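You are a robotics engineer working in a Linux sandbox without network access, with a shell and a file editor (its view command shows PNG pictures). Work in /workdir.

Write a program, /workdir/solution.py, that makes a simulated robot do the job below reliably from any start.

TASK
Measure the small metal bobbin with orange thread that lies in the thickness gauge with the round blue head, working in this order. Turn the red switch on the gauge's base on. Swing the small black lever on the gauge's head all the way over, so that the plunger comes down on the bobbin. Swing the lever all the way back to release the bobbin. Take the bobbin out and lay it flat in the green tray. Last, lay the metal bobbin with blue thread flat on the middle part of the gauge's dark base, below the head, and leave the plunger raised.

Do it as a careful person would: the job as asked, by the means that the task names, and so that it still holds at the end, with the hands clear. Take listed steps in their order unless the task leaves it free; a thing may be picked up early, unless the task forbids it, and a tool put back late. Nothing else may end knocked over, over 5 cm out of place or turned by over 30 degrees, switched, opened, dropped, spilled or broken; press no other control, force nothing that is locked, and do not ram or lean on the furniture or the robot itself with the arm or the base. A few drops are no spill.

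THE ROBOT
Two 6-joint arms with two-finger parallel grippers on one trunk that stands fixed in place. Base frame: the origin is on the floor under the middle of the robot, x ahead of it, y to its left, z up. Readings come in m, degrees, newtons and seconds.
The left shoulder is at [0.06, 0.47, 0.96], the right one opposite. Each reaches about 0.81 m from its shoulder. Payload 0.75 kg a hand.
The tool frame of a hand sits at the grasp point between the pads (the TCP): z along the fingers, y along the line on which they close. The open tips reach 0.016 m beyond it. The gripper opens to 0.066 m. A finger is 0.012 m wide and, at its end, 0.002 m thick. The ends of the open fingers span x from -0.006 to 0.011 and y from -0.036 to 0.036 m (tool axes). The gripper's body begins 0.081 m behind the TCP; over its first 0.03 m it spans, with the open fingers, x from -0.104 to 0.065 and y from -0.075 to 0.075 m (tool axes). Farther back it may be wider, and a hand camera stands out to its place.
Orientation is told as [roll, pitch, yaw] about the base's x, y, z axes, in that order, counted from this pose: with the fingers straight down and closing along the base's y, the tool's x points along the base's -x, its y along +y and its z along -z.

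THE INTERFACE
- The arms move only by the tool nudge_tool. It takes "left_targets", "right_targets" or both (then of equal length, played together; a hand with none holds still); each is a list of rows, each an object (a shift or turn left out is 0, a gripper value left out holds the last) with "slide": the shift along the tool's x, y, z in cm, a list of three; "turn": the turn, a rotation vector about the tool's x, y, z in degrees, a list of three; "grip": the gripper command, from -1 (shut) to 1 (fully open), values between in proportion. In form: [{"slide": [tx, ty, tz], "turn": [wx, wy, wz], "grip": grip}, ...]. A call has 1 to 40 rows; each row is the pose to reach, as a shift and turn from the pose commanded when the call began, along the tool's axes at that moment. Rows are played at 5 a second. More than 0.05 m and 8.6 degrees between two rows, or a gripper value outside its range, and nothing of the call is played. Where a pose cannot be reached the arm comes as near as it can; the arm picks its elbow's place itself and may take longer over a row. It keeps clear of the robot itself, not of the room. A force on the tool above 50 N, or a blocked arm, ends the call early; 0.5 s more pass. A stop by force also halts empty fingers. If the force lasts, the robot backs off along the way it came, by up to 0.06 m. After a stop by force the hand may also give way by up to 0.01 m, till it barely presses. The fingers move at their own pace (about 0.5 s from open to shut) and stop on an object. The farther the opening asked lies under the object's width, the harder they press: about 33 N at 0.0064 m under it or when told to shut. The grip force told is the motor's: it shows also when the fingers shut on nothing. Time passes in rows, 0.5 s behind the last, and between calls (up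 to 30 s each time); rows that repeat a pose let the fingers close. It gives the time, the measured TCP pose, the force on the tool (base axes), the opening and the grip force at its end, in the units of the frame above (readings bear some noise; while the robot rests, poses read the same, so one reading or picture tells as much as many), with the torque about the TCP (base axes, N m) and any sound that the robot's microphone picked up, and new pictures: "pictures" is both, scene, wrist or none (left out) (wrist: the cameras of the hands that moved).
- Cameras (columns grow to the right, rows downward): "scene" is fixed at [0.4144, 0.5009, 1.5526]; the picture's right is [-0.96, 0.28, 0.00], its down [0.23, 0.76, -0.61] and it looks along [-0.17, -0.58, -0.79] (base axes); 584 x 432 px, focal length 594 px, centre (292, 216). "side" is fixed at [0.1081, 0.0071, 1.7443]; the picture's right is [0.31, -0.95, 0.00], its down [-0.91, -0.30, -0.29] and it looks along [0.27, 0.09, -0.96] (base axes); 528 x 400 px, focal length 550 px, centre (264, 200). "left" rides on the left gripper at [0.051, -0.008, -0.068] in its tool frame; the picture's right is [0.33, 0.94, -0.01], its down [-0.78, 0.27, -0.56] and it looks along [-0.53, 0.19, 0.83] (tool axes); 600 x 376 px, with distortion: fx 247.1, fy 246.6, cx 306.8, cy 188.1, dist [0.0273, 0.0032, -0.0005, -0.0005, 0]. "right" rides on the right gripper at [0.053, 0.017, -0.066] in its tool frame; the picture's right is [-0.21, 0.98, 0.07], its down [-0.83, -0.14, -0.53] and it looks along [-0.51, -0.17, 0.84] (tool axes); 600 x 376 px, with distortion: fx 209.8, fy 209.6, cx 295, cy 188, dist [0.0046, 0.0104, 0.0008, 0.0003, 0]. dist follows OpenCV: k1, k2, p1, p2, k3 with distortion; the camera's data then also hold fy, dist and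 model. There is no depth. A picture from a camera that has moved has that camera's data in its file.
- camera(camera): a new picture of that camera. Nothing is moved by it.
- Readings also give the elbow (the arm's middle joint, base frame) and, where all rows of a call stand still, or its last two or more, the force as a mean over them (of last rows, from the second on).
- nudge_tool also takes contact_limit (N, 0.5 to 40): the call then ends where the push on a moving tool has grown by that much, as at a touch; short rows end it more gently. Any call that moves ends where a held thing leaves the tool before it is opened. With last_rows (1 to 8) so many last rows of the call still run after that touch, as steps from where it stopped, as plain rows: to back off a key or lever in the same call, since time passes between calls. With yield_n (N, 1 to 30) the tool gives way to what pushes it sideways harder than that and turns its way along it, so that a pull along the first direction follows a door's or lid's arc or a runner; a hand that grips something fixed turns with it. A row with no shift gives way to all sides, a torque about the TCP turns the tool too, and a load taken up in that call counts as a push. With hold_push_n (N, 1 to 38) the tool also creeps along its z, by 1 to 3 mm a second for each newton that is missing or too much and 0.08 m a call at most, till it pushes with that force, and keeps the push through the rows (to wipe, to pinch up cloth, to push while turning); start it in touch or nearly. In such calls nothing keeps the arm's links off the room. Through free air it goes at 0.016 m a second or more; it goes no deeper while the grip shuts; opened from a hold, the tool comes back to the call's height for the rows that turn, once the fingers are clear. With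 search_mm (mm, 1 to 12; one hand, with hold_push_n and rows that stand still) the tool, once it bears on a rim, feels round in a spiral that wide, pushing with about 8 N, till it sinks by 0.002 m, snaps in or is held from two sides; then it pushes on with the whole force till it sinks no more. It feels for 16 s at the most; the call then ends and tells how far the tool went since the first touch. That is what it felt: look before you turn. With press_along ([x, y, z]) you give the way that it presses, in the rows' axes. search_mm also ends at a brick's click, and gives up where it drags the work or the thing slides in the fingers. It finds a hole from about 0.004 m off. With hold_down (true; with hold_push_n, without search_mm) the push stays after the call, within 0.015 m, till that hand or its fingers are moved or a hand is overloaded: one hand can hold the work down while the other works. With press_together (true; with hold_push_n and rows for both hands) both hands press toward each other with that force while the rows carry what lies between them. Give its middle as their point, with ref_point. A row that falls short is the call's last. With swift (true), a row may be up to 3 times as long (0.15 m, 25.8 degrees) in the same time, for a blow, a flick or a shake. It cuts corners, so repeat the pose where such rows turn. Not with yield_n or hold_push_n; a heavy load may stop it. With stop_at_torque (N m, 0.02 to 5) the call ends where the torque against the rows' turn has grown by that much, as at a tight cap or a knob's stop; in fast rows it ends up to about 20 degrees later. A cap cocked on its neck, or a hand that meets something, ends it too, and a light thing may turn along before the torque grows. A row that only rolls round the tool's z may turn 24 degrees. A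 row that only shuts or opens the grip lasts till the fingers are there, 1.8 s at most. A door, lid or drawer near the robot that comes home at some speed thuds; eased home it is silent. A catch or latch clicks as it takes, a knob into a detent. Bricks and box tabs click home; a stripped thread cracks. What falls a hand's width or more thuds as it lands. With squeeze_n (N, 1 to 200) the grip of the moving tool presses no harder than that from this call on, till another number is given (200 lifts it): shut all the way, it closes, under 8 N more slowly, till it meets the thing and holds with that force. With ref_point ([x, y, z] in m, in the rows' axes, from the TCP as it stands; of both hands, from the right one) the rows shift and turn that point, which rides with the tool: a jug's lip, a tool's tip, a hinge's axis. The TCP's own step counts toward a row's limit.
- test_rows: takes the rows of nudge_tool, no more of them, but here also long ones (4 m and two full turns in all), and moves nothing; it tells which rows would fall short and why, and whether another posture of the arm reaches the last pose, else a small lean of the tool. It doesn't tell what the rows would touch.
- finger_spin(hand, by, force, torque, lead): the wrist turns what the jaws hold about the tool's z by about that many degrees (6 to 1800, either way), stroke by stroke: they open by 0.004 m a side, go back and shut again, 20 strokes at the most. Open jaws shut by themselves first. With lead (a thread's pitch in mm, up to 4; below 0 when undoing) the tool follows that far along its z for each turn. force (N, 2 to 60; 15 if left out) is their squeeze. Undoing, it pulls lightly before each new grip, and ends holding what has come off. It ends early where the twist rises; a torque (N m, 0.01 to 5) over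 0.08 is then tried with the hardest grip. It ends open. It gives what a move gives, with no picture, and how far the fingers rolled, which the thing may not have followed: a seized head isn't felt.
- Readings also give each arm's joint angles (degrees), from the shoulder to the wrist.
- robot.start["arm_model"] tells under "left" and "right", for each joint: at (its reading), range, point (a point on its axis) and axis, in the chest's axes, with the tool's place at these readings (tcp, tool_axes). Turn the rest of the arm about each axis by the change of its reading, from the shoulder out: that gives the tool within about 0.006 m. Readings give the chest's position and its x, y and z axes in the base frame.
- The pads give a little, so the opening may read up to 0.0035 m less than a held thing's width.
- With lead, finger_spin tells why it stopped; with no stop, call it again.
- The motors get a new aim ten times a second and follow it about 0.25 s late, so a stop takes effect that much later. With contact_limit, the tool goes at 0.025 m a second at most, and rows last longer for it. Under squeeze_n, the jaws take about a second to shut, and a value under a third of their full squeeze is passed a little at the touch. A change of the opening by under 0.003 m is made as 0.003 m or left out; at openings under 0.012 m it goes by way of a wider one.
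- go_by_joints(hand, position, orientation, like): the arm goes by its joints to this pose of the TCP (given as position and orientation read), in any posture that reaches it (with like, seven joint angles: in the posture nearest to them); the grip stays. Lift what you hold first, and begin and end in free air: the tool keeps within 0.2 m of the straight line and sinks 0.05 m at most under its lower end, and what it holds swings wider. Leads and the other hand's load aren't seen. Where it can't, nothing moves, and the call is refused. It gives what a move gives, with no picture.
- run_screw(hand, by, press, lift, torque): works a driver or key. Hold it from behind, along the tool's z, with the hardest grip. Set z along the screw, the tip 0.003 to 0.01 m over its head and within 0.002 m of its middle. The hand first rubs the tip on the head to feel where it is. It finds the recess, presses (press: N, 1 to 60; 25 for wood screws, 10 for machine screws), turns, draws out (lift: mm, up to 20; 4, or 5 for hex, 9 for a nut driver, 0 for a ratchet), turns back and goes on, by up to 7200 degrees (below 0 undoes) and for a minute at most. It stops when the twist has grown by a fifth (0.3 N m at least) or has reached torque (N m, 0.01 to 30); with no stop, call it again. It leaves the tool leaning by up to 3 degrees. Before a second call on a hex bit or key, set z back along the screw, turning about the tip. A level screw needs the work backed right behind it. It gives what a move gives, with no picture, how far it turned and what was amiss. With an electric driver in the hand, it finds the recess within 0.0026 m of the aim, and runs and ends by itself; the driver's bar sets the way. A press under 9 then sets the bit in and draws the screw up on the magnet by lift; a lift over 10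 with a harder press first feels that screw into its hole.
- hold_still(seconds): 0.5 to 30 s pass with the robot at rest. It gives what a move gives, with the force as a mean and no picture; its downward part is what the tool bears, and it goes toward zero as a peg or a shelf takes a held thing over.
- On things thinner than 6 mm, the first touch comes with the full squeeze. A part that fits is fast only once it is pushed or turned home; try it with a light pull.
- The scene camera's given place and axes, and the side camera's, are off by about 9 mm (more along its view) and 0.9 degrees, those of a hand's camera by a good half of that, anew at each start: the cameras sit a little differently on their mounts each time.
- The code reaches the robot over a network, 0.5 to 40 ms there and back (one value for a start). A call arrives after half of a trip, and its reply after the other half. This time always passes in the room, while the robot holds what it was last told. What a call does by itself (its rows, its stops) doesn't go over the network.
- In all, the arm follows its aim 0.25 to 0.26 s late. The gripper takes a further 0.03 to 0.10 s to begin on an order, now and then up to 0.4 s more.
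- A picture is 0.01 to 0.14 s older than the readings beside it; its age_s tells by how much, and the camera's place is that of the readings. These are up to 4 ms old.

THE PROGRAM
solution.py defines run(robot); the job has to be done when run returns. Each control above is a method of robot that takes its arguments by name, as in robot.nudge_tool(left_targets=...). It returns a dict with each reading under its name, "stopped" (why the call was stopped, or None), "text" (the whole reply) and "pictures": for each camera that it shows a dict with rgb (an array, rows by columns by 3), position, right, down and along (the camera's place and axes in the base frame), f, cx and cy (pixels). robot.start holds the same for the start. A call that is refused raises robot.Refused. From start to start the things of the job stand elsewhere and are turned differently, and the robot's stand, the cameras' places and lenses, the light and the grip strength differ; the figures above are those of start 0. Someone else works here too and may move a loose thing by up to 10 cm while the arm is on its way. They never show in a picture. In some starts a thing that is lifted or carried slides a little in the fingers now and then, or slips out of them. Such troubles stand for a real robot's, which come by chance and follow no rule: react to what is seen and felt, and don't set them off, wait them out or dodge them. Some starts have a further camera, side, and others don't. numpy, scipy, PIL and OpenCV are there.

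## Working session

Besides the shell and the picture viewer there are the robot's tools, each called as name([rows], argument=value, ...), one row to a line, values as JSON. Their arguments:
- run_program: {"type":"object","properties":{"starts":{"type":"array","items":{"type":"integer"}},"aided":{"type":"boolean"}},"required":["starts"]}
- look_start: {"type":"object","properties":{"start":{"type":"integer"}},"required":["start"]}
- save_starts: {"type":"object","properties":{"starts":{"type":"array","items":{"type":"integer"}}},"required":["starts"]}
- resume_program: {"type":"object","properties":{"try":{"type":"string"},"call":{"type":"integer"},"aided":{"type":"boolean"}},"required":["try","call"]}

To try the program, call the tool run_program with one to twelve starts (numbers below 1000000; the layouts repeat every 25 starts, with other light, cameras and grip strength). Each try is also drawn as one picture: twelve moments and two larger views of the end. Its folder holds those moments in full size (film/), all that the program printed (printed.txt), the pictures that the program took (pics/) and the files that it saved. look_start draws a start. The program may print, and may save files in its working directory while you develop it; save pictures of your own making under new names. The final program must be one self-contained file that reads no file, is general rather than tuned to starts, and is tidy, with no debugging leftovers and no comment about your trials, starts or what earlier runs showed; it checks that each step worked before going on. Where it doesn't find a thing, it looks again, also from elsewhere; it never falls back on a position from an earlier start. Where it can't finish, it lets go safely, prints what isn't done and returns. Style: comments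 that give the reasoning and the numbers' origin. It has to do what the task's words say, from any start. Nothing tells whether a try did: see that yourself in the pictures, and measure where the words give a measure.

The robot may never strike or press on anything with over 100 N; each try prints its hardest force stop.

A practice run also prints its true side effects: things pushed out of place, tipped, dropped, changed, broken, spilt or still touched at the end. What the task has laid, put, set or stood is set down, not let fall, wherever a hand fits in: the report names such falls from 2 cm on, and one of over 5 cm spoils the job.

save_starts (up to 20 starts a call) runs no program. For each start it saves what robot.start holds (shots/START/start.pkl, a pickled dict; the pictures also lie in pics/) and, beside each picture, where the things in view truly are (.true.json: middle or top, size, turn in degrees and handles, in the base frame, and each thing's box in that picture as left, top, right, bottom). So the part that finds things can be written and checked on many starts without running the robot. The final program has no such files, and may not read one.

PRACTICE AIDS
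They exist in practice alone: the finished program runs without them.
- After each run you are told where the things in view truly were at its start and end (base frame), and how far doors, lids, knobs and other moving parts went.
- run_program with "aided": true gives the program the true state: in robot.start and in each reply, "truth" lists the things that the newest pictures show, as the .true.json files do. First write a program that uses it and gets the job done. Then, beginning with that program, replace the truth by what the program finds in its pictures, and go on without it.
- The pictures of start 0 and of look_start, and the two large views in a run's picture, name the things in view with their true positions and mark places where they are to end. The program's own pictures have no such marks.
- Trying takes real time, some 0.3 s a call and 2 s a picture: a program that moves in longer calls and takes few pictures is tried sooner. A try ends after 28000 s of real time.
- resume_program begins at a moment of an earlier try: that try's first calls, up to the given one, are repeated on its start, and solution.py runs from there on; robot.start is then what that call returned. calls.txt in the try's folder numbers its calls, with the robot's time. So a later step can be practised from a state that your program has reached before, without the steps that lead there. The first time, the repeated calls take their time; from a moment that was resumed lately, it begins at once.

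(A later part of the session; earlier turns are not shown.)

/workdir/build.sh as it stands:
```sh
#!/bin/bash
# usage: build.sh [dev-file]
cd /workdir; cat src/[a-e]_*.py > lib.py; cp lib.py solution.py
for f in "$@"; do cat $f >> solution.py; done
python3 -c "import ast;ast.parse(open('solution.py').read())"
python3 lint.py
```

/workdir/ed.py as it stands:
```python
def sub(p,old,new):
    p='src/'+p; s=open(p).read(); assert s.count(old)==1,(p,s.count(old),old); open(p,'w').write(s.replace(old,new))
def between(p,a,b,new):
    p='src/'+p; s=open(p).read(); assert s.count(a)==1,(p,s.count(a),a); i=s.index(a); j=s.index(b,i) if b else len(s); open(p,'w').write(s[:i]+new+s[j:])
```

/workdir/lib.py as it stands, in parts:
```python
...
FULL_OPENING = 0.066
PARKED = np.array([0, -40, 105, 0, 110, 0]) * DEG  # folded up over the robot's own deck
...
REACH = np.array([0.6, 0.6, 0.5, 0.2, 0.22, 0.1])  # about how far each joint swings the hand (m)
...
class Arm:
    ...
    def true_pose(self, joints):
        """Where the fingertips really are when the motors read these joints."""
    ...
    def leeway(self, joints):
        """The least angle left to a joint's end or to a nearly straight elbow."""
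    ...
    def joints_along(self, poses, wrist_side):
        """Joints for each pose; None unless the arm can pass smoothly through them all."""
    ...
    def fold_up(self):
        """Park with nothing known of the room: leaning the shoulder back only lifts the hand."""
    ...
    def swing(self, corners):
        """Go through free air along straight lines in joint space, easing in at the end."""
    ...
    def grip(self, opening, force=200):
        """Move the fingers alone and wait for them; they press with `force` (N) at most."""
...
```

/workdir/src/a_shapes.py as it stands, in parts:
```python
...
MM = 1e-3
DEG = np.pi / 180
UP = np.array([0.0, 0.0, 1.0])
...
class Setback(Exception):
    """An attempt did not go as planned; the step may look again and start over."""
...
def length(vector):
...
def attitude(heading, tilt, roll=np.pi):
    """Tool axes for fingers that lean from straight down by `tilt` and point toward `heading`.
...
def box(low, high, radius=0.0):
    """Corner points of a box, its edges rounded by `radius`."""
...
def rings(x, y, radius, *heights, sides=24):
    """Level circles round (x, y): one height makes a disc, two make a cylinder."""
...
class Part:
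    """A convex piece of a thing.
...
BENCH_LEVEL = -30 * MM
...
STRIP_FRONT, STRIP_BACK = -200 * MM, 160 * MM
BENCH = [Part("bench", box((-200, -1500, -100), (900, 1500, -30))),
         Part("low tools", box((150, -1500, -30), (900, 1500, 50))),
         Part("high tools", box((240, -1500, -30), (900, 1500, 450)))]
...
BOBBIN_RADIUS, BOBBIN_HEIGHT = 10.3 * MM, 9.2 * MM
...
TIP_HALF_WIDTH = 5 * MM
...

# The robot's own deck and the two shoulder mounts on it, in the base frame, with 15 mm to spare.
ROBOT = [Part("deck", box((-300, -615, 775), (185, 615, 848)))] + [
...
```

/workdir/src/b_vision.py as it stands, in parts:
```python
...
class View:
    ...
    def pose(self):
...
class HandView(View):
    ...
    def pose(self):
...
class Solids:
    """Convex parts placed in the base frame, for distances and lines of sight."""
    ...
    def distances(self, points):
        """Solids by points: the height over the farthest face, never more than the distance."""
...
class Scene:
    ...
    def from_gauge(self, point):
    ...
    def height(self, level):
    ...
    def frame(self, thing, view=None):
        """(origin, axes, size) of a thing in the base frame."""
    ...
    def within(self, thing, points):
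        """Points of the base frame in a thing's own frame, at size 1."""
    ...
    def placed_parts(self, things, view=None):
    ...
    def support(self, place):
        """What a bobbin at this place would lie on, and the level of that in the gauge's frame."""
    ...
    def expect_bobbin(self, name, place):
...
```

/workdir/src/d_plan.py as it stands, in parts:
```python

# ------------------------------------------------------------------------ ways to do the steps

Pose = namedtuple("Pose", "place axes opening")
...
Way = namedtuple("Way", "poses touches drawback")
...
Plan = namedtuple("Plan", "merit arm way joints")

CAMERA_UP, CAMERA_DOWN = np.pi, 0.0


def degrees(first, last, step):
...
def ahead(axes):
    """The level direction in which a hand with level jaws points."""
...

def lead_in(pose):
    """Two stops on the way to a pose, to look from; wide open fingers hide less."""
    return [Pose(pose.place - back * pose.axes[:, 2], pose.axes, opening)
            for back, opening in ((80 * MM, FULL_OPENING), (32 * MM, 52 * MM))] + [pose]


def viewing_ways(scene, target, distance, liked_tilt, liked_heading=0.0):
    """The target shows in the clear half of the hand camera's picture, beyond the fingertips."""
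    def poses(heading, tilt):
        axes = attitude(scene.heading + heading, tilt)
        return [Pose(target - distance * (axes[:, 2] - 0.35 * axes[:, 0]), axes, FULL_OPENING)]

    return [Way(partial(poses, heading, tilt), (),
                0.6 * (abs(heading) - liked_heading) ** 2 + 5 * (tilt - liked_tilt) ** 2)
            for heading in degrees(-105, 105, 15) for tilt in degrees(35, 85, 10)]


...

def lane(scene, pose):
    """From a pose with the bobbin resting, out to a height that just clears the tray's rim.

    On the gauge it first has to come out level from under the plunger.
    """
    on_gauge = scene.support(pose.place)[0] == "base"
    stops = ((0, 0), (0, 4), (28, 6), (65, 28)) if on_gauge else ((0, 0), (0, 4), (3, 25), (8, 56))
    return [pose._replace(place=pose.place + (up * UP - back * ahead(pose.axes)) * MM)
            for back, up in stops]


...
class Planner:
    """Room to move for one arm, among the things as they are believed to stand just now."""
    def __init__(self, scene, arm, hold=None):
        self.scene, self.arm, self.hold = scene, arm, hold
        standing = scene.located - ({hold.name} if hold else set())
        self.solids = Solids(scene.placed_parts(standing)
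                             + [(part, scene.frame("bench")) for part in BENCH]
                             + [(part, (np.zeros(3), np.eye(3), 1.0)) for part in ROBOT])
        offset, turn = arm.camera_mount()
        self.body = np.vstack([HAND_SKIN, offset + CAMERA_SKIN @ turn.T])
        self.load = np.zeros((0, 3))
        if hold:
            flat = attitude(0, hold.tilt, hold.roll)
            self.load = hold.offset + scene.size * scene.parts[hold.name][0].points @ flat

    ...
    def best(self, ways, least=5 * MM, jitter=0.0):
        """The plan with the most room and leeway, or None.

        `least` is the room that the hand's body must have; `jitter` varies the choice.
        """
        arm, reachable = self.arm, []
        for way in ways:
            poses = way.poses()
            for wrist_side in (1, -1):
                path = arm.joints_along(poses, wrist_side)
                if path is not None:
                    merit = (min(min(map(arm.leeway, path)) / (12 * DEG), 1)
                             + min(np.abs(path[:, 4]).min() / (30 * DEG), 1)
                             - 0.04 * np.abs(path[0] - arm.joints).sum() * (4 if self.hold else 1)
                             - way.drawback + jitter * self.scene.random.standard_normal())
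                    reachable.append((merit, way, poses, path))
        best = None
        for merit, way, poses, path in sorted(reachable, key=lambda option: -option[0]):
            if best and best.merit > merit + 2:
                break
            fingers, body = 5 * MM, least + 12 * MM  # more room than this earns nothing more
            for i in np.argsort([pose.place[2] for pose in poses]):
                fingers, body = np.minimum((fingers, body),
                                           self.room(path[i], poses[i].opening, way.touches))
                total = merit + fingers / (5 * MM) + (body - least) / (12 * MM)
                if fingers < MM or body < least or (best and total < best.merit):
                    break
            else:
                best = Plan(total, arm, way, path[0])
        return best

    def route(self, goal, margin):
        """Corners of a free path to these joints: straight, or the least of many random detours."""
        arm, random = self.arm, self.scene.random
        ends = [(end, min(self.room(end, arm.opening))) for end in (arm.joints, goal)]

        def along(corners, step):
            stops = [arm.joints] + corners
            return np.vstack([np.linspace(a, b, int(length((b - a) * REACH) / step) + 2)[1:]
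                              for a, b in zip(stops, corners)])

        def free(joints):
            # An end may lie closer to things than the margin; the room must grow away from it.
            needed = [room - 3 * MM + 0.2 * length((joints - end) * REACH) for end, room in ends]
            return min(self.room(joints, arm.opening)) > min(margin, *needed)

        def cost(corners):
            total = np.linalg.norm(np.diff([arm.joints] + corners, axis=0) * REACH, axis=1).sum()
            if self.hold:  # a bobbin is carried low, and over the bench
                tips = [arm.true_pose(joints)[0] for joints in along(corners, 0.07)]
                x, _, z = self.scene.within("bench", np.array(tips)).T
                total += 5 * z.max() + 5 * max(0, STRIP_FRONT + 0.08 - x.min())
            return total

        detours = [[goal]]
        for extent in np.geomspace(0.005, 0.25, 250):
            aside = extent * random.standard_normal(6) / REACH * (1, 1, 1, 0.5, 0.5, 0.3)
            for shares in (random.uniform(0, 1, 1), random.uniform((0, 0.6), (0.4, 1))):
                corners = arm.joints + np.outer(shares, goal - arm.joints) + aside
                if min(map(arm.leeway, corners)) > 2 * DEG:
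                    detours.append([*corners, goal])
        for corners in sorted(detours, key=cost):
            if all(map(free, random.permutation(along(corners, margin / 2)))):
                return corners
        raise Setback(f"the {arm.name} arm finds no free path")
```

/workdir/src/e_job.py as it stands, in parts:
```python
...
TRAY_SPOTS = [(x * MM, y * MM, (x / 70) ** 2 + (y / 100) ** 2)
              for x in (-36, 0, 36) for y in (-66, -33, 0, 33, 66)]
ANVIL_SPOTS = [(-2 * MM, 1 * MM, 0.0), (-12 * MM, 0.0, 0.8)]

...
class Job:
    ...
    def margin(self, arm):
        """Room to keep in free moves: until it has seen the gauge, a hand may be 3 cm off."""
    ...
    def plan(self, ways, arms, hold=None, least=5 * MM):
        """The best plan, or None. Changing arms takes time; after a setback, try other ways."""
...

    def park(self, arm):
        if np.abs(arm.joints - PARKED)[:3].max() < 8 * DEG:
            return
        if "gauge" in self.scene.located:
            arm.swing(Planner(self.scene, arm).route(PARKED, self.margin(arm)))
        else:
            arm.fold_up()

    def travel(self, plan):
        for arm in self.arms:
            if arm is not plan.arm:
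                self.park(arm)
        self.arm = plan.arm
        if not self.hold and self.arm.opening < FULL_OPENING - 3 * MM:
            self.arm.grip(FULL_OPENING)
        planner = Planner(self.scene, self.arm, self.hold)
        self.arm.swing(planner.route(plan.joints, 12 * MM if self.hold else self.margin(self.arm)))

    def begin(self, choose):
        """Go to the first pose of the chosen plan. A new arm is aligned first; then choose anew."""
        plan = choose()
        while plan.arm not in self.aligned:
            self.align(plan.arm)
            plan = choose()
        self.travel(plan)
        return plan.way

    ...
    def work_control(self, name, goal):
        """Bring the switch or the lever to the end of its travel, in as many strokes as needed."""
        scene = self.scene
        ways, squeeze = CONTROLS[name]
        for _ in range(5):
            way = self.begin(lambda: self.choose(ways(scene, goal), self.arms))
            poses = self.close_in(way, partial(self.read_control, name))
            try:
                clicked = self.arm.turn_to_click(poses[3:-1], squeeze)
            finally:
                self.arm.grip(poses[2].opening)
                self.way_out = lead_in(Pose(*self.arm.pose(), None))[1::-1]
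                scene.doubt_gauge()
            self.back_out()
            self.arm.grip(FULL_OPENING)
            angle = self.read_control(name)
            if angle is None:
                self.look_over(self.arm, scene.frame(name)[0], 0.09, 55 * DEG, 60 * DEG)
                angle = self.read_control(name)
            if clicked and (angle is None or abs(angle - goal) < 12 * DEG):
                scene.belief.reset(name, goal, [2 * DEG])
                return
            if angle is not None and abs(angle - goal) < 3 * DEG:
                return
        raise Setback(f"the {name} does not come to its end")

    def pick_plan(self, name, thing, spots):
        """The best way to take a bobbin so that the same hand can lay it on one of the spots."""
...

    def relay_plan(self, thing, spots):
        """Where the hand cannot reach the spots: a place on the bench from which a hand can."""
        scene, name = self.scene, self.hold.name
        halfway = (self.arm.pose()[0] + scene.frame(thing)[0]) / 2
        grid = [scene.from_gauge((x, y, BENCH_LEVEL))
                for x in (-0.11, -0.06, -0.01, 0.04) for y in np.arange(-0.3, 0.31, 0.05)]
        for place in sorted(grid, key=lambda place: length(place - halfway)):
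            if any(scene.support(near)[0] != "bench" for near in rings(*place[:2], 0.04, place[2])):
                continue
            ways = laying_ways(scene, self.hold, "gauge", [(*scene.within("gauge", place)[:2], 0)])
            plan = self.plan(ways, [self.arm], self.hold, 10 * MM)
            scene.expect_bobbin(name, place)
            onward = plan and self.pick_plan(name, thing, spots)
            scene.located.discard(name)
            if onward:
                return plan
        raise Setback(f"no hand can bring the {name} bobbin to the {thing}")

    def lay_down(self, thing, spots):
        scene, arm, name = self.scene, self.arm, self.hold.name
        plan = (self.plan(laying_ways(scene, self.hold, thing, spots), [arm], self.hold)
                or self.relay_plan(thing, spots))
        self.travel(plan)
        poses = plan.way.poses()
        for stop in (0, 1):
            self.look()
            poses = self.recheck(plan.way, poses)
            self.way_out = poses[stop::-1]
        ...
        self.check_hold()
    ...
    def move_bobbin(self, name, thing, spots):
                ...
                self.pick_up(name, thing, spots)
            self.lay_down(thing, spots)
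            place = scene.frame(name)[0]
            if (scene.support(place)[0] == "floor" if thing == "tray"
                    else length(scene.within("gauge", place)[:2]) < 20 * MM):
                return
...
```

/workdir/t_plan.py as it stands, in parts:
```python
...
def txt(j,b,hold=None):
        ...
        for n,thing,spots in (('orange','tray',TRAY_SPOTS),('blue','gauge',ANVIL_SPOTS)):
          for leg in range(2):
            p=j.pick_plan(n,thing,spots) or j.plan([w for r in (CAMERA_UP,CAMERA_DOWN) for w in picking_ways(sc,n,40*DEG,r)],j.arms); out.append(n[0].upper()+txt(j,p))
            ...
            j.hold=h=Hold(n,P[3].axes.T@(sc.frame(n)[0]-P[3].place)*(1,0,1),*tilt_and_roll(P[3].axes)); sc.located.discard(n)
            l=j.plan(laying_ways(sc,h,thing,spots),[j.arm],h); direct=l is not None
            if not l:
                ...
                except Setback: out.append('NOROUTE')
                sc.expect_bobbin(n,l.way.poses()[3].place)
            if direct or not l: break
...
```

```bash
cd /workdir && python3 - <<'E'
from ed import *
P='d_plan.py'
between(P,"def lead_in(","def viewing_ways(",'''def lead_in(pose, scale=1.0):
    """Two stops on the way to a pose, to look from; wide open fingers hide less."""
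    stops = (80 * MM * scale, FULL_OPENING), ((12 + 20 * scale) * MM, 52 * MM)
    return [Pose(pose.place - back * pose.axes[:, 2], pose.axes, max(opening * scale, pose.opening))
            for back, opening in stops] + [pose]


''')
between(P,"def lane(","# -----------",'''def lane(scene, pose, scale):
    """From a pose with the bobbin resting, out to a height that just clears the tray's rim.

    On the gauge it first has to come out level from under the plunger.
    """
    stops = (0, 0), (0, 4), (3, 25), (8, 56)
    if scene.support(pose.place)[0] == "base":
        stops = (0, 0), (0, 4), (18 + 10 * scale, 6), (65 * scale, 28 * scale)
    return [pose._replace(place=pose.place + (up * UP - back * ahead(pose.axes)) * MM)
            for back, up in stops]


def stances(scene, place):
    """(heading, tilt, scale of the way in, drawback) of a hand at a bobbin in this place.

    Under the gauge's head the hand must lie low enough for its camera, yet keep off the bench.
    A short way in serves where the gauge stands close to the robot's deck.
    """
    under_head = length((place - scene.frame("gauge")[0])[:2]) < 30 * MM
    return [(heading, tilt, scale, 0.15 * heading ** 2 + 1.2 * (1 - scale))
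            for heading in degrees(-130, 130, 10)
            for tilt in (degrees(46, 60, 2) if under_head else degrees(20, 60, 4))
            for scale in (1.0, 0.45)]


def picking_ways(scene, name, liked_tilt, roll):
    """Take the bobbin by its rims, with the fingers' lowest corner just off what it lies on."""
    def poses(heading, tilt, scale):
        axes = attitude(scene.heading + heading, tilt, roll)
        radius, middle = scene.size * BOBBIN_RADIUS, scene.frame(name)[0]
        place = middle + 6 * MM * np.sin(tilt) * ahead(axes)
        place[2] = scene.height(scene.rests_at[name]) + TIP_HALF_WIDTH * np.sin(tilt) + 1.5 * MM
        # Near the plunger its shoe must stay between the fingers, so they close toward it.
        to_plunger = scene.frame("gauge")[0] - middle
        shift, spare = 0.0, 9 * MM
        if length(to_plunger) < 20 * MM:
            shift = to_plunger @ axes[:, 1]
            shift, spare = shift - np.clip(shift, -2 * MM, 2 * MM), 4.5 * MM
        low, high = min(-spare, shift - 2 * MM), max(spare, shift + 2 * MM)
        parted = Pose(place + (low + high) / 2 * axes[:, 1], axes, 2 * radius + high - low)
        closed = Pose(place + shift * axes[:, 1], axes, 2 * radius)
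        return lead_in(parted, scale) + lane(scene, closed, scale)

    lies_at = scene.frame(name)[0]
    return [Way(partial(poses, heading, tilt, scale), (name, scene.support(lies_at)[0]),
                drawback + 1.5 * abs(tilt - liked_tilt) + 0.8 * (roll == CAMERA_DOWN))
            for heading, tilt, scale, drawback in stances(scene, lies_at)
            if abs(tilt - liked_tilt) < MOST_TIPPED - 3 * DEG]


def laying_ways(scene, hold, thing, spots):
    """Set the held bobbin down at one of the spots: (x, y, drawback) in a thing's frame."""
    def spot(x, y):
        origin, axes, size = scene.frame(thing)
        return origin + size * axes @ (x, y, 0)

    def poses(x, y, heading, tilt, scale):
        middle = spot(x, y)
        floor = scene.height(scene.support(middle)[1])
        # Held at another tilt than it was taken with, it lands on one rim and then tips flat.
        raised = BOBBIN_HEIGHT / 2 + 0.8 * BOBBIN_RADIUS * abs(tilt - hold.tilt)
        middle[2] = floor + scene.size * raised
        axes = attitude(scene.heading + heading, tilt, hold.roll)
        place = middle - axes @ hold.offset
        place[2] = max(place[2], floor + TIP_HALF_WIDTH * np.sin(tilt) + MM)
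        down = Pose(place, axes, 2 * scene.size * BOBBIN_RADIUS)
        parted = down._replace(opening=down.opening + 9 * MM)
        return (lead_in(parted, scale) + lane(scene, down, scale))[::-1]

    ways = []
    for x, y, off_centre in spots:
        touches = hold.name, scene.support(spot(x, y))[0]
        ways += [Way(partial(poses, x, y, heading, tilt, scale), touches,
                     off_centre + drawback + 4 * (tilt - hold.tilt) ** 2)
                 for heading, tilt, scale, drawback in stances(scene, spot(x, y))
                 if abs(tilt - hold.tilt) < MOST_TIPPED]
    return ways


''')
sub(P,"CAMERA_UP, CAMERA_DOWN = np.pi, 0.0\n","CAMERA_UP, CAMERA_DOWN = np.pi, 0.0\nMOST_TIPPED = 33 * DEG  # half the slant from which a bobbin would fall on its rim, not flat\n")
between(P,"        arm, reachable = self.arm, []","    def route(",'''        best = None
        drawbacks = [way.drawback for way in ways] + jitter * self.scene.random.normal(size=len(ways))
        for i in np.argsort(drawbacks):
            if best and best.merit > 3.7 - drawbacks[i]:  # the rest cannot be much better
                break
            poses = ways[i].poses()
            for wrist_side in (1, -1):
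                path = self.arm.joints_along(poses, wrist_side)
                if path is not None:
                    to_beat = best.merit + drawbacks[i] if best else -np.inf
                    merit = self.merit(poses, path, ways[i].touches, least, to_beat)
                    if merit > to_beat:
                        best = Plan(merit - drawbacks[i], self.arm, ways[i], path[0])
        return best

    def merit(self, poses, path, touches, least, to_beat):
        """Up to a point each for leeway, a bent wrist, room for the fingers and room for the body."""
        ease = (min(min(map(self.arm.leeway, path)) / (12 * DEG), 1)
                + min(np.abs(path[:, 4]).min() / (30 * DEG), 1)
                - np.abs(path[0] - self.arm.joints).sum() * (0.16 if self.hold else 0.04))
        fingers, body = 5 * MM, least + 12 * MM
        for i in np.argsort([pose.place[2] for pose in poses]):
            room = self.room(path[i], poses[i].opening, touches)
            fingers, body = np.minimum((fingers, body), room)
            merit = ease + fingers / (5 * MM) + (body - least) / (12 * MM)
            if fingers < least / 5 or body < least or merit < to_beat:
                return -np.inf
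        return merit

''')
between(P,"        def free(joints):","        def cost(",'''        def free(margin, joints):
            # An end may lie closer to things than the margin; the room must grow away from it.
            needed = [room - 2 * MM + margin * length((joints - end) * REACH) / 0.08
                      for end, room in ends]
            return min(self.room(joints, arm.opening)) > min(margin, *needed)

''')
between(P,"        for corners in sorted(detours","        raise Setback",'''        detours.sort(key=cost)
        for kept, corners in itertools.product((margin, margin / 2), detours):
            if all(free(kept, joints) for joints in random.permutation(along(corners, kept / 2))):
                return corners
''')
J='e_job.py'
sub(J,"ANVIL_SPOTS = [(-2 * MM, 1 * MM, 0.0), (-12 * MM, 0.0, 0.8)]","ANVIL_SPOTS = [(-2 * MM, 1 * MM, 0.0), (-10 * MM, 2 * MM, 0.8), (-17 * MM, 4 * MM, 1.8)]")
sub(J,"Pose(*self.arm.pose(), None)","Pose(*self.arm.pose(), self.arm.opening)")
sub(J,'''        if not self.hold and self.arm.opening < FULL_OPENING - 3 * MM:
            self.arm.grip(FULL_OPENING)
''','''        opening = plan.way.poses()[0].opening
        if not self.hold and abs(self.arm.opening - opening) > 3 * MM:
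            self.arm.grip(opening)
''')
sub(J,'''        arm.grip(FULL_OPENING)
        if not scene.find''','''        arm.grip(poses[6].opening)
        if not scene.find''')
sub(J,"[:2]) < 20 * MM):","[:2]) < 25 * MM):")
sub(J,"for x in (-36, 0, 36) for y in (-66, -33, 0, 33, 66)]","for x in (-36, 0, 36) for y in (-66, -33, 0, 33, 66)]")
E
./build.sh dev.py; ./par.sh t_plan.py B
```

```text
unused [] long [753, 769, 1440, 1455, 1525, 1588, 1838, 1839]
0 Or3.8[0,54,57]r4/10l11 >r3.5[0,0,-20,40,57]r3/23l26 z41x-80 Br4.5[80,40,57]r34/18l4 >r2.4[0,0,0,52,57]r2/10l13 z49x-108FLIP 32
1 Or4.0[-20,54,57]r4/11l40 >r3.2[0,0,-80,36,57]r4/21l53 z46x-93 Br5.8[0,40,57]r79/18l29 >r3.0[0,0,-20,54,57]r2/12l41 z35x-70 40
2 Or3.6[0,54,57]r3/12l8 >r3.6[0,0,0,40,57]r3/17l32 z40x-64 Bl4.7[20,52,57]r94/15l28 >l3.5[0,0,-10,54,57]r4/10l15 z36x-98 28
3 Or3.5[0,54,57]r3/11l5 >r3.4[0,0,-10,40,57]r3/23l33 z41x-65 Br5.1[60,40,57]r17/18l12 >r2.4[-1,0,10,52,57]r2/16l13 z38x-87 24
4 Ol2.0[-90,56,57]r5/5l31 >l1.6[0,-2,-40,40,57]r1/20l3 z651x0FLIP Bl3.1[-120,40,57]r31/14l38 >l1.7[0,0,-70,58,57]r1/6l33 z40x-127 52
5 Or4.2[0,56,57]r4/12l29 >r3.6[0,0,-30,40,57]r4/22l44 z34x-65 Br5.6[0,32,57]r50/21l20 >r2.3[0,0,-20,50,57]r1/8l21 z34x-111 28
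6 Or3.6[0,56,57]r4/12l7 >r3.3[0,0,-70,40,57]r4/23l21 z41x-61 Br5.5[30,56,57]r79/18l8 >r3.1[-1,0,0,54,57]r5/16l10 z32x-126 29
7 Or3.2[0,52,26]r3/11l11 >r3.4[0,0,-40,40,57]r3/18l32 z85x-74 Br5.0[50,28,57]r12/17l13 >r0.5[-1,0,0,46,26]r3/13l14 z40x-86 37
8 Ol2.4[-10,54,57]r4/11l10 RELAYl3.5[-6,-6,-20,56,57]r53/23l3 z35x-113 Or5.1[0,40,57]r51/36l27 >r3.9[0,0,-40,36,57]r4/17l23 z37x-110 Bl5.4[0,52,57]r90/34l31 >l3.5[0,0,-10,54,57]r5/12l10 z35x-134 59
9 Or3.9[0,54,57]r3/13l8 >r3.5[0,0,-30,40,57]r3/20l36 z41x-77 Br5.2[30,48,57]r58/17l5 >r3.3[0,0,0,54,57]r3/14l10 z37x-113 26
10 Ol3.4[0,60,57]r4/17l23 >l3.0[0,0,0,44,57]r3/19l12 z39x-62FLIP Bl4.9[-20,40,57]r51/18l24 >l2.3[0,0,-30,56,57]r1/9l21 z38x-57 20
11 Or4.1[-40,54,57]r4/14l31 >r3.2[0,-2,-40,40,57]r4/22l25 z54x-56 Br5.8[-20,40,57]r86/18l41 >r3.3[0,0,-40,48,57]r5/9l31 z33x-76 23
12 Or3.5[-20,54,57]r3/11l19 >r3.1[0,0,10,40,57]r3/18l19 z82x-103FLIP Br5.7[0,40,57]r48/18l12 >r2.8[0,0,-20,54,57]r2/14l20 z38x-63 32
13 Or2.7[-50,48,26]r3/6l10 >r2.5[0,-2,-30,24,57]r3/15l46 NOROUTE Br1.9[60,24,26]r31/7l12 >r-1.3[-1,0,-60,46,26]r2/10l6 z380x-154 60
14 Or3.7[0,54,57]r4/12l7 >r3.3[0,0,-50,36,57]r4/16l31 z35x-58 Bl4.5[10,40,57]r107/18l39 >l3.0[0,0,-10,52,57]r3/9l16 z34x-68 31
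15 Or3.9[0,56,57]r4/11l46 >r3.5[0,0,-40,40,57]r4/16l47 z35x-62 Br5.6[0,40,57]r83/18l20 >r2.7[0,0,-10,56,57]r2/13l44 z35x-61 32
16 Ol3.5[-30,56,57]r3/9l30 >l3.1[0,0,0,40,57]r4/23l23 z44x-78FLIP Bl5.5[-20,40,57]r64/18l32 >l2.5[0,0,-30,54,57]r2/8l31 z36x-60 32
17 Or3.9[0,54,57]r4/12l7 >r3.2[0,2,-60,40,57]r4/22l33 z32x-64 Bl4.8[0,40,57]r69/18l41 >l3.3[0,0,-10,54,57]r3/16l47 z33x-72 34
18 Ol2.5[0,54,57]r3/9l30 RELAYl3.5[-1,-9,-10,36,57]r26/26l15 z36x-64 Or5.1[0,36,57]r14/26l20 >r3.9[0,0,-20,36,57]r4/30l32 z38x-10 Bl4.7[60,40,57]r29/15l28 >l2.7[0,0,0,52,57]r2/8l31 z38x-105 77
19 Or3.0[-40,56,57]r3/8l7 >r3.1[0,0,-60,40,57]r3/23l36 z420x-52 Br4.9[-30,24,57]r13/17l13 >r1.1[-1,0,-40,46,57]r4/12l13 z38x-68 39
20 Or4.2[0,54,57]r4/12l30 >r3.3[0,-2,-60,40,57]r4/21l36 z34x-60 Bl4.4[-30,40,57]r6/18l31 >l3.0[0,0,-10,54,57]r3/14l14 z33x-58 30
21 Or4.0[0,56,57]r4/11l17 >r3.3[0,-2,-10,40,57]r4/22l49 z33x-66 Bl4.5[0,40,57]r109/18l47 >l2.8[0,0,-10,54,57]r3/11l21 z34x-59 32
22 Or4.0[0,54,57]r4/14l14 >r2.9[0,0,0,36,57]r4/31l32 z45x-62 Br5.5[-20,40,57]r110/18l39 >r3.1[0,0,-30,52,57]r3/14l22 z36x-57 40
23 Or3.8[0,54,57]r4/13l7 >r3.4[0,0,0,40,57]r3/23l38 z41x-76 Bl4.6[10,40,57]r84/18l33 >l3.0[0,0,-10,54,57]r2/14l19 z38x-67 29
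24 Or3.2[0,54,57]r4/8l5 >r3.5[0,0,-20,40,57]r3/23l27 z43x-65 Bl4.5[30,40,57]r68/16l27 >l3.0[0,0,0,54,57]r2/14l13 z39x-120 33
```

```bash
cd /workdir && python3 - <<'E'
from ed import *
P='d_plan.py'
between(P,"    def route(",None,'''    def free_between(self, first, last, margin, ends):
        """Whether a straight line in joint space keeps the margin.

        The route's `ends` (joints, room) may have less, but the room must grow away from them.
        """
        count = int(length((last - first) * REACH) / (margin / 2)) + 2
        for joints in self.scene.random.permutation(np.linspace(first, last, count)[1:]):
            if self.hold:  # a bobbin is carried low and over the bench, in case it slips
                x, _, z = self.scene.within("bench", self.arm.true_pose(joints)[0])
                if z > 60 * MM or x < STRIP_FRONT + 50 * MM:
                    return False
            needed = [room - 3 * MM + margin * length((joints - end) * REACH) / 0.1
                      for end, room in ends]
            if min(self.room(joints, self.arm.opening)) < min(margin, *needed):
                return False
        return True

    def route(self, goal, margin):
        """Corners of a free path to these joints, or None.

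        Unless the straight line is free, random paths are grown from both ends until two meet.
        """
        arm, random = self.arm, self.scene.random
        ends = [(end, min(self.room(end, arm.opening))) for end in (arm.joints, goal)]
        if self.free_between(arm.joints, goal, margin, ends):
            return [goal]
        trees = [[arm.joints]], [[goal]]
        for trial, extent in enumerate(np.geomspace(0.01, 0.2, 3000)):
            free = partial(self.free_between, margin=margin * (1 - trial / 6000), ends=ends)
            tree, other = trees[trial % 2], trees[1 - trial % 2]
            path = tree[int(len(tree) * random.uniform() ** 2)]
            aside = extent * random.normal(size=6) / REACH * (1, 1, 1, 0.7, 0.7, 0.3)
            corner = path[-1] + random.uniform() * aside + random.uniform() ** 3 * (other[0][0] - path[-1])
            if arm.leeway(corner) < 2 * DEG or not free(path[-1], corner):
                continue
            tree.append(path + [corner])
            nearest = min(other, key=lambda path: length((path[-1] - corner) * REACH))
            if free(corner, nearest[-1]):
                whole = (tree[-1] + nearest[::-1])[::-1 if trial % 2 else 1]
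                corners = whole[:1]
                for corner, following in zip(whole[1:], whole[2:]):
                    if not free(corners[-1], following):
                        corners.append(corner)
                return corners[1:] + [goal]
        return None
''')
sub(P,'''            for heading in degrees(-130, 130, 10)
            for tilt in (degrees(46, 60, 2) if under_head else degrees(20, 60, 4))
            for scale in (1.0, 0.45)]''','''            for heading in degrees(-120, 120, 10 if under_head else 15)
            for tilt in (degrees(46, 60, 2) if under_head else degrees(20, 60, 4))
            for scale in ((1.0,) if scene.support(place)[0] == "floor" else (1.0, 0.45))]''')
sub(P,'''        self.solids = Solids(scene.placed_parts(standing)
                             + [(part, scene.frame("bench")) for part in BENCH]
                             + [(part, (np.zeros(3), np.eye(3), 1.0)) for part in ROBOT])''','''        own_side = np.zeros(3), np.diag([1, np.sign(arm.shoulder[1]), 1]), 1.0
        self.solids = Solids(scene.placed_parts(standing) + [(part, own_side) for part in ROBOT]
                             + [(part, scene.frame("bench")) for part in BENCH])''')
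between('a_shapes.py',"# The robot's own deck",None,'''# The robot's own deck, the shoulder mounts on it and the parked right arm, with 10 mm to spare.
ROBOT = [Part("deck", box((-300, -610, 780), (180, 610, 843))),
         Part("parked arm", box((-150, -560, 1080), (330, -380, 1420))),
         Part("mount", rings(60, -470, 85, 833, 990, sides=8)),
         Part("mount", rings(60, 470, 85, 833, 990, sides=8))]
''')
J='e_job.py'
between(J,"    def park(","    def begin(",'''    def go(self, arm, goal, margin):
        corners = Planner(self.scene, arm).route(goal, margin)
        if corners is None:
            raise Setback(f"the {arm.name} arm finds no free path")
        arm.swing(corners)

    def park(self, arm):
        if np.abs(arm.joints - PARKED)[:3].max() < 8 * DEG:
            return
        if "gauge" in self.scene.located:
            self.go(arm, PARKED, self.margin(arm))
        else:
            arm.fold_up()

    def travel(self, plan):
        """Take an empty hand to a plan's first pose, and the other arm out of its way."""
        for arm in self.arms:
            if arm is not plan.arm:
                self.park(arm)
        self.arm, opening = plan.arm, plan.way.poses()[0].opening
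        if abs(self.arm.opening - opening) > 3 * MM:
            self.arm.grip(opening)
        self.go(self.arm, plan.joints, self.margin(self.arm))

''')
between(J,"    def relay_plan(","        poses = plan.way.poses()",'''    def carrying(self, thing, spots, least=5 * MM):
        """A plan to lay the held bobbin on one of the spots, and the route there; or None."""
        ways = laying_ways(self.scene, self.hold, thing, spots)
        plan = self.plan(ways, [self.arm], self.hold, least)
        corners = plan and Planner(self.scene, self.arm, self.hold).route(plan.joints, 12 * MM)
        return corners and (plan, corners)

    def bench_places(self, near):
        """Free places on the bench round the gauge, the nearest to a point first."""
        scene = self.scene
        things = Solids(scene.placed_parts(scene.located))
        grid = np.array([scene.from_gauge((x, y, BENCH_LEVEL + 2 * MM))
                         for x in (-0.1, -0.05, 0.0, 0.05) for y in np.arange(-0.3, 0.31, 0.05)])
        free = grid[things.distances(grid).min(axis=0) > 38 * MM]
        return sorted(free, key=lambda place: length(place - near))

    def relaying(self, thing, spots):
        """Where the hand cannot reach the spots: to a place on the bench from which a hand can."""
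        scene, name = self.scene, self.hold.name
        for place in self.bench_places((self.arm.pose()[0] + scene.frame(thing)[0]) / 2):
            carrying = self.carrying("gauge", [(*scene.within("gauge", place)[:2], 0)], 10 * MM)
            scene.expect_bobbin(name, place)
            onward = carrying and self.pick_plan(name, thing, spots)
            scene.located.remove(name)
            if onward:
                return carrying
        raise Setback(f"no hand can bring the {name} bobbin to the {thing}")

    def lay_down(self, plan, corners):
        scene, arm, name = self.scene, self.arm, self.hold.name
        arm.swing(corners)
''')
sub(J,"            self.lay_down(thing, spots)\n","            self.lay_down(*(self.carrying(thing, spots) or self.relaying(thing, spots)))\n")
s=open('t_plan.py').read()
i=s.index("            l=j.plan(laying"); k=s.index("                sc.expect_bobbin(n,l.way")
s=s[:i]+'''            c=j.carrying(thing,spots); direct=c is not None
            if not c:
                try: c=j.relaying(thing,spots)
                except Setback: pass
            l,C=c or (None,None)
            out.append(('>' if direct else 'RELAY')+txt(j,l,h)); j.hold=None
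            if l:
                Q=np.vstack([np.linspace(a,b,20) for a,b in zip([j.arm.joints]+C,C)]); T=sc.within('gauge',np.array([j.arm.true_pose(q)[0] for q in Q])); out.append(f'n{len(C)}z{T[:,2].max()*1000:.0f}x{T[:,0].min()*1000:.0f}'+'FLIP'*bool(Q[0,4]*Q[-1,4]<0))
'''+s[k:]
s=s.replace("for leg in range(2)","for leg in range(3)")
open('t_plan.py','w').write(s)
E
./build.sh dev.py; export OMP_NUM_THREADS=1; python3 t_plan.py '[4,7,8,19]' B & python3 t_plan.py '[13,18,29,38]' B; wait
```

```text
unused [] long [755, 771, 1442, 1457, 1502, 1536, 1599, 1862, 1863]
4 Ol2.0[-90,56,57]r5/5l31 RELAYl1.4[-6,-9,-90,40,26]r20/14l25 n3z37x-135 Or4.2[-90,20,57]r16/14l22 >r3.7[0,0,-60,20,57]r4/29l32 n1z37x-100 Bl2.9[-120,40,57]r33/18l38 >l1.7[0,0,-70,58,57]r1/6l33 n1z49x-127 98
7 Or3.2[0,54,26]r3/13l10 >r3.3[0,0,-45,40,57]r3/23l31 n3z43x-35 Br5.0[45,28,57]r12/17l12 >r0.9[-1,0,0,46,26]r3/18l14 n2z39x-86 26
8 Ol2.4[-10,54,57]r4/11l10 RELAYl2.9[-6,-6,-45,40,57]r37/19l7 n1z35x-102 Or5.1[0,36,57]r44/32l26 >r3.9[0,0,-45,36,57]r4/22l21 n1z36x-101 Bl5.4[0,52,57]r90/39l31 >l3.5[0,0,-10,54,57]r5/12l10 n1z35x-134 37
19 Or3.6[-30,54,57]r3/8l15 >r3.3[0,0,-60,40,57]r3/23l36 n3z50x-73 Br5.2[-30,28,57]r13/16l11 >r1.5[-1,0,-40,50,57]r4/17l11 n1z39x-68 41
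13 Or2.7[-50,48,26]r3/6l10 RELAYr3.3[3,9,0,32,57]r36/19l8 n3z36x-19 Or5.0[0,32,57]r34/19l7 RELAYr3.8[3,9,0,32,57]r34/19l8 n1z34x45 Or5.2[0,28,57]r36/16l7 RELAYr3.8[3,9,0,32,57]r34/19l8 n1z34x45 Br2.9[60,24,26]r31/7l12 >r-0.6[-1,0,-50,46,26]r4/7l13 n4z44x-56 209
18 Ol2.5[0,54,57]r3/9l30 RELAYl3.2[-3,-9,-30,32,57]r35/25l22 n1z37x-64 Or4.9[0,32,57]r17/16l24 >r4.0[0,0,-30,32,57]r4/23l30 n1z38x-51 Bl4.9[60,40,57]r29/18l28 >l2.9[0,0,0,54,57]r2/13l30 n1z40x-105 49
29 Ol2.3[-90,56,57]r5/8l31 RELAYl3.3[-6,9,-90,40,57]r33/19l32 n1z38x-100 Or2.8[90,40,26]r18/10l5 RELAYr2.7[-6,-3,90,24,57]r20/14l30 n3z37x-121 Or4.7[90,20,57]r15/14l29 >r3.4[0,0,90,20,57]r4/29l40 n1z37x-100 Bl3.4[-120,40,57]r33/18l38 >l1.8[0,0,-90,58,57]r1/6l30 n1z39x-127 177
Still running in the background as job /tmp/bash_jobs.1000/c66cb0222d22 (pid 3408).
```

```bash
cd /workdir && ls && wc -l src/*.py dev.py && cat /tmp/bash_jobs.1000/c66cb0222d22/stdout | tail -20; ps aux | grep python | head
```

```text
build.sh
cal2.py
cal3.py
dbg.py
dev.py
ed.py
lib.py
lint.py
mkset.py
mont.py
old
ov.py
par.sh
pics
pv.py
replay.py
runs
shots
solution.py
src
start0
t_bob.py
t_cmd.py
t_cue.py
t_find.py
t_hand.py
t_lag.py
t_lag2.py
t_log.py
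t_ov.py
t_plan.py
t_why.py
tab.py
  234 src/a_shapes.py
  665 src/b_vision.py
  311 src/c_arm.py
  304 src/d_plan.py
  359 src/e_job.py
   74 dev.py
 1947 total
unused [] long [755, 771, 1442, 1457, 1502, 1536, 1599, 1862, 1863]
4 Ol2.0[-90,56,57]r5/5l31 RELAYl1.4[-6,-9,-90,40,26]r20/14l25 n3z37x-135 Or4.2[-90,20,57]r16/14l22 >r3.7[0,0,-60,20,57]r4/29l32 n1z37x-100 Bl2.9[-120,40,57]r33/18l38 >l1.7[0,0,-70,58,57]r1/6l33 n1z49x-127 98
7 Or3.2[0,54,26]r3/13l10 >r3.3[0,0,-45,40,57]r3/23l31 n3z43x-35 Br5.0[45,28,57]r12/17l12 >r0.9[-1,0,0,46,26]r3/18l14 n2z39x-86 26
8 Ol2.4[-10,54,57]r4/11l10 RELAYl2.9[-6,-6,-45,40,57]r37/19l7 n1z35x-102 Or5.1[0,36,57]r44/32l26 >r3.9[0,0,-45,36,57]r4/22l21 n1z36x-101 Bl5.4[0,52,57]r90/39l31 >l3.5[0,0,-10,54,57]r5/12l10 n1z35x-134 37
19 Or3.6[-30,54,57]r3/8l15 >r3.3[0,0,-60,40,57]r3/23l36 n3z50x-73 Br5.2[-30,28,57]r13/16l11 >r1.5[-1,0,-40,50,57]r4/17l11 n1z39x-68 41
13 Or2.7[-50,48,26]r3/6l10 RELAYr3.3[3,9,0,32,57]r36/19l8 n3z36x-19 Or5.0[0,32,57]r34/19l7 RELAYr3.8[3,9,0,32,57]r34/19l8 n1z34x45 Or5.2[0,28,57]r36/16l7 RELAYr3.8[3,9,0,32,57]r34/19l8 n1z34x45 Br2.9[60,24,26]r31/7l12 >r-0.6[-1,0,-50,46,26]r4/7l13 n4z44x-56 209
18 Ol2.5[0,54,57]r3/9l30 RELAYl3.2[-3,-9,-30,32,57]r35/25l22 n1z37x-64 Or4.9[0,32,57]r17/16l24 >r4.0[0,0,-30,32,57]r4/23l30 n1z38x-51 Bl4.9[60,40,57]r29/18l28 >l2.9[0,0,0,54,57]r2/13l30 n1z40x-105 49
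29 Ol2.3[-90,56,57]r5/8l31 RELAYl3.3[-6,9,-90,40,57]r33/19l32 n1z38x-100 Or2.8[90,40,26]r18/10l5 RELAYr2.7[-6,-3,90,24,57]r20/14l30 n3z37x-121 Or4.7[90,20,57]r15/14l29 >r3.4[0,0,90,20,57]r4/29l40 n1z37x-100 Bl3.4[-120,40,57]r33/18l38 >l1.8[0,0,-90,58,57]r1/6l30 n1z39x-127 177
38 Or2.1[-50,54,26]r3/6l6 RELAYr2.9[3,9,0,32,57]r36/19l8 n3z36x-19 Or5.0[0,32,57]r34/19l7 RELAYr3.8[3,9,0,32,57]r34/19l8 n1z34x45 Or5.2[0,28,57]r36/16l7 >r3.4[0,-2,-30,24,57]r4/18l46 n4z43x-99 Bl3.5[-90,40,57]r67/18l36 >l2.0[0,0,-90,56,57]r2/7l23 n1z38x-44 149
agent     3445  0.0  0.0   4320  2628 ?        S    23:16   0:00 grep python
```

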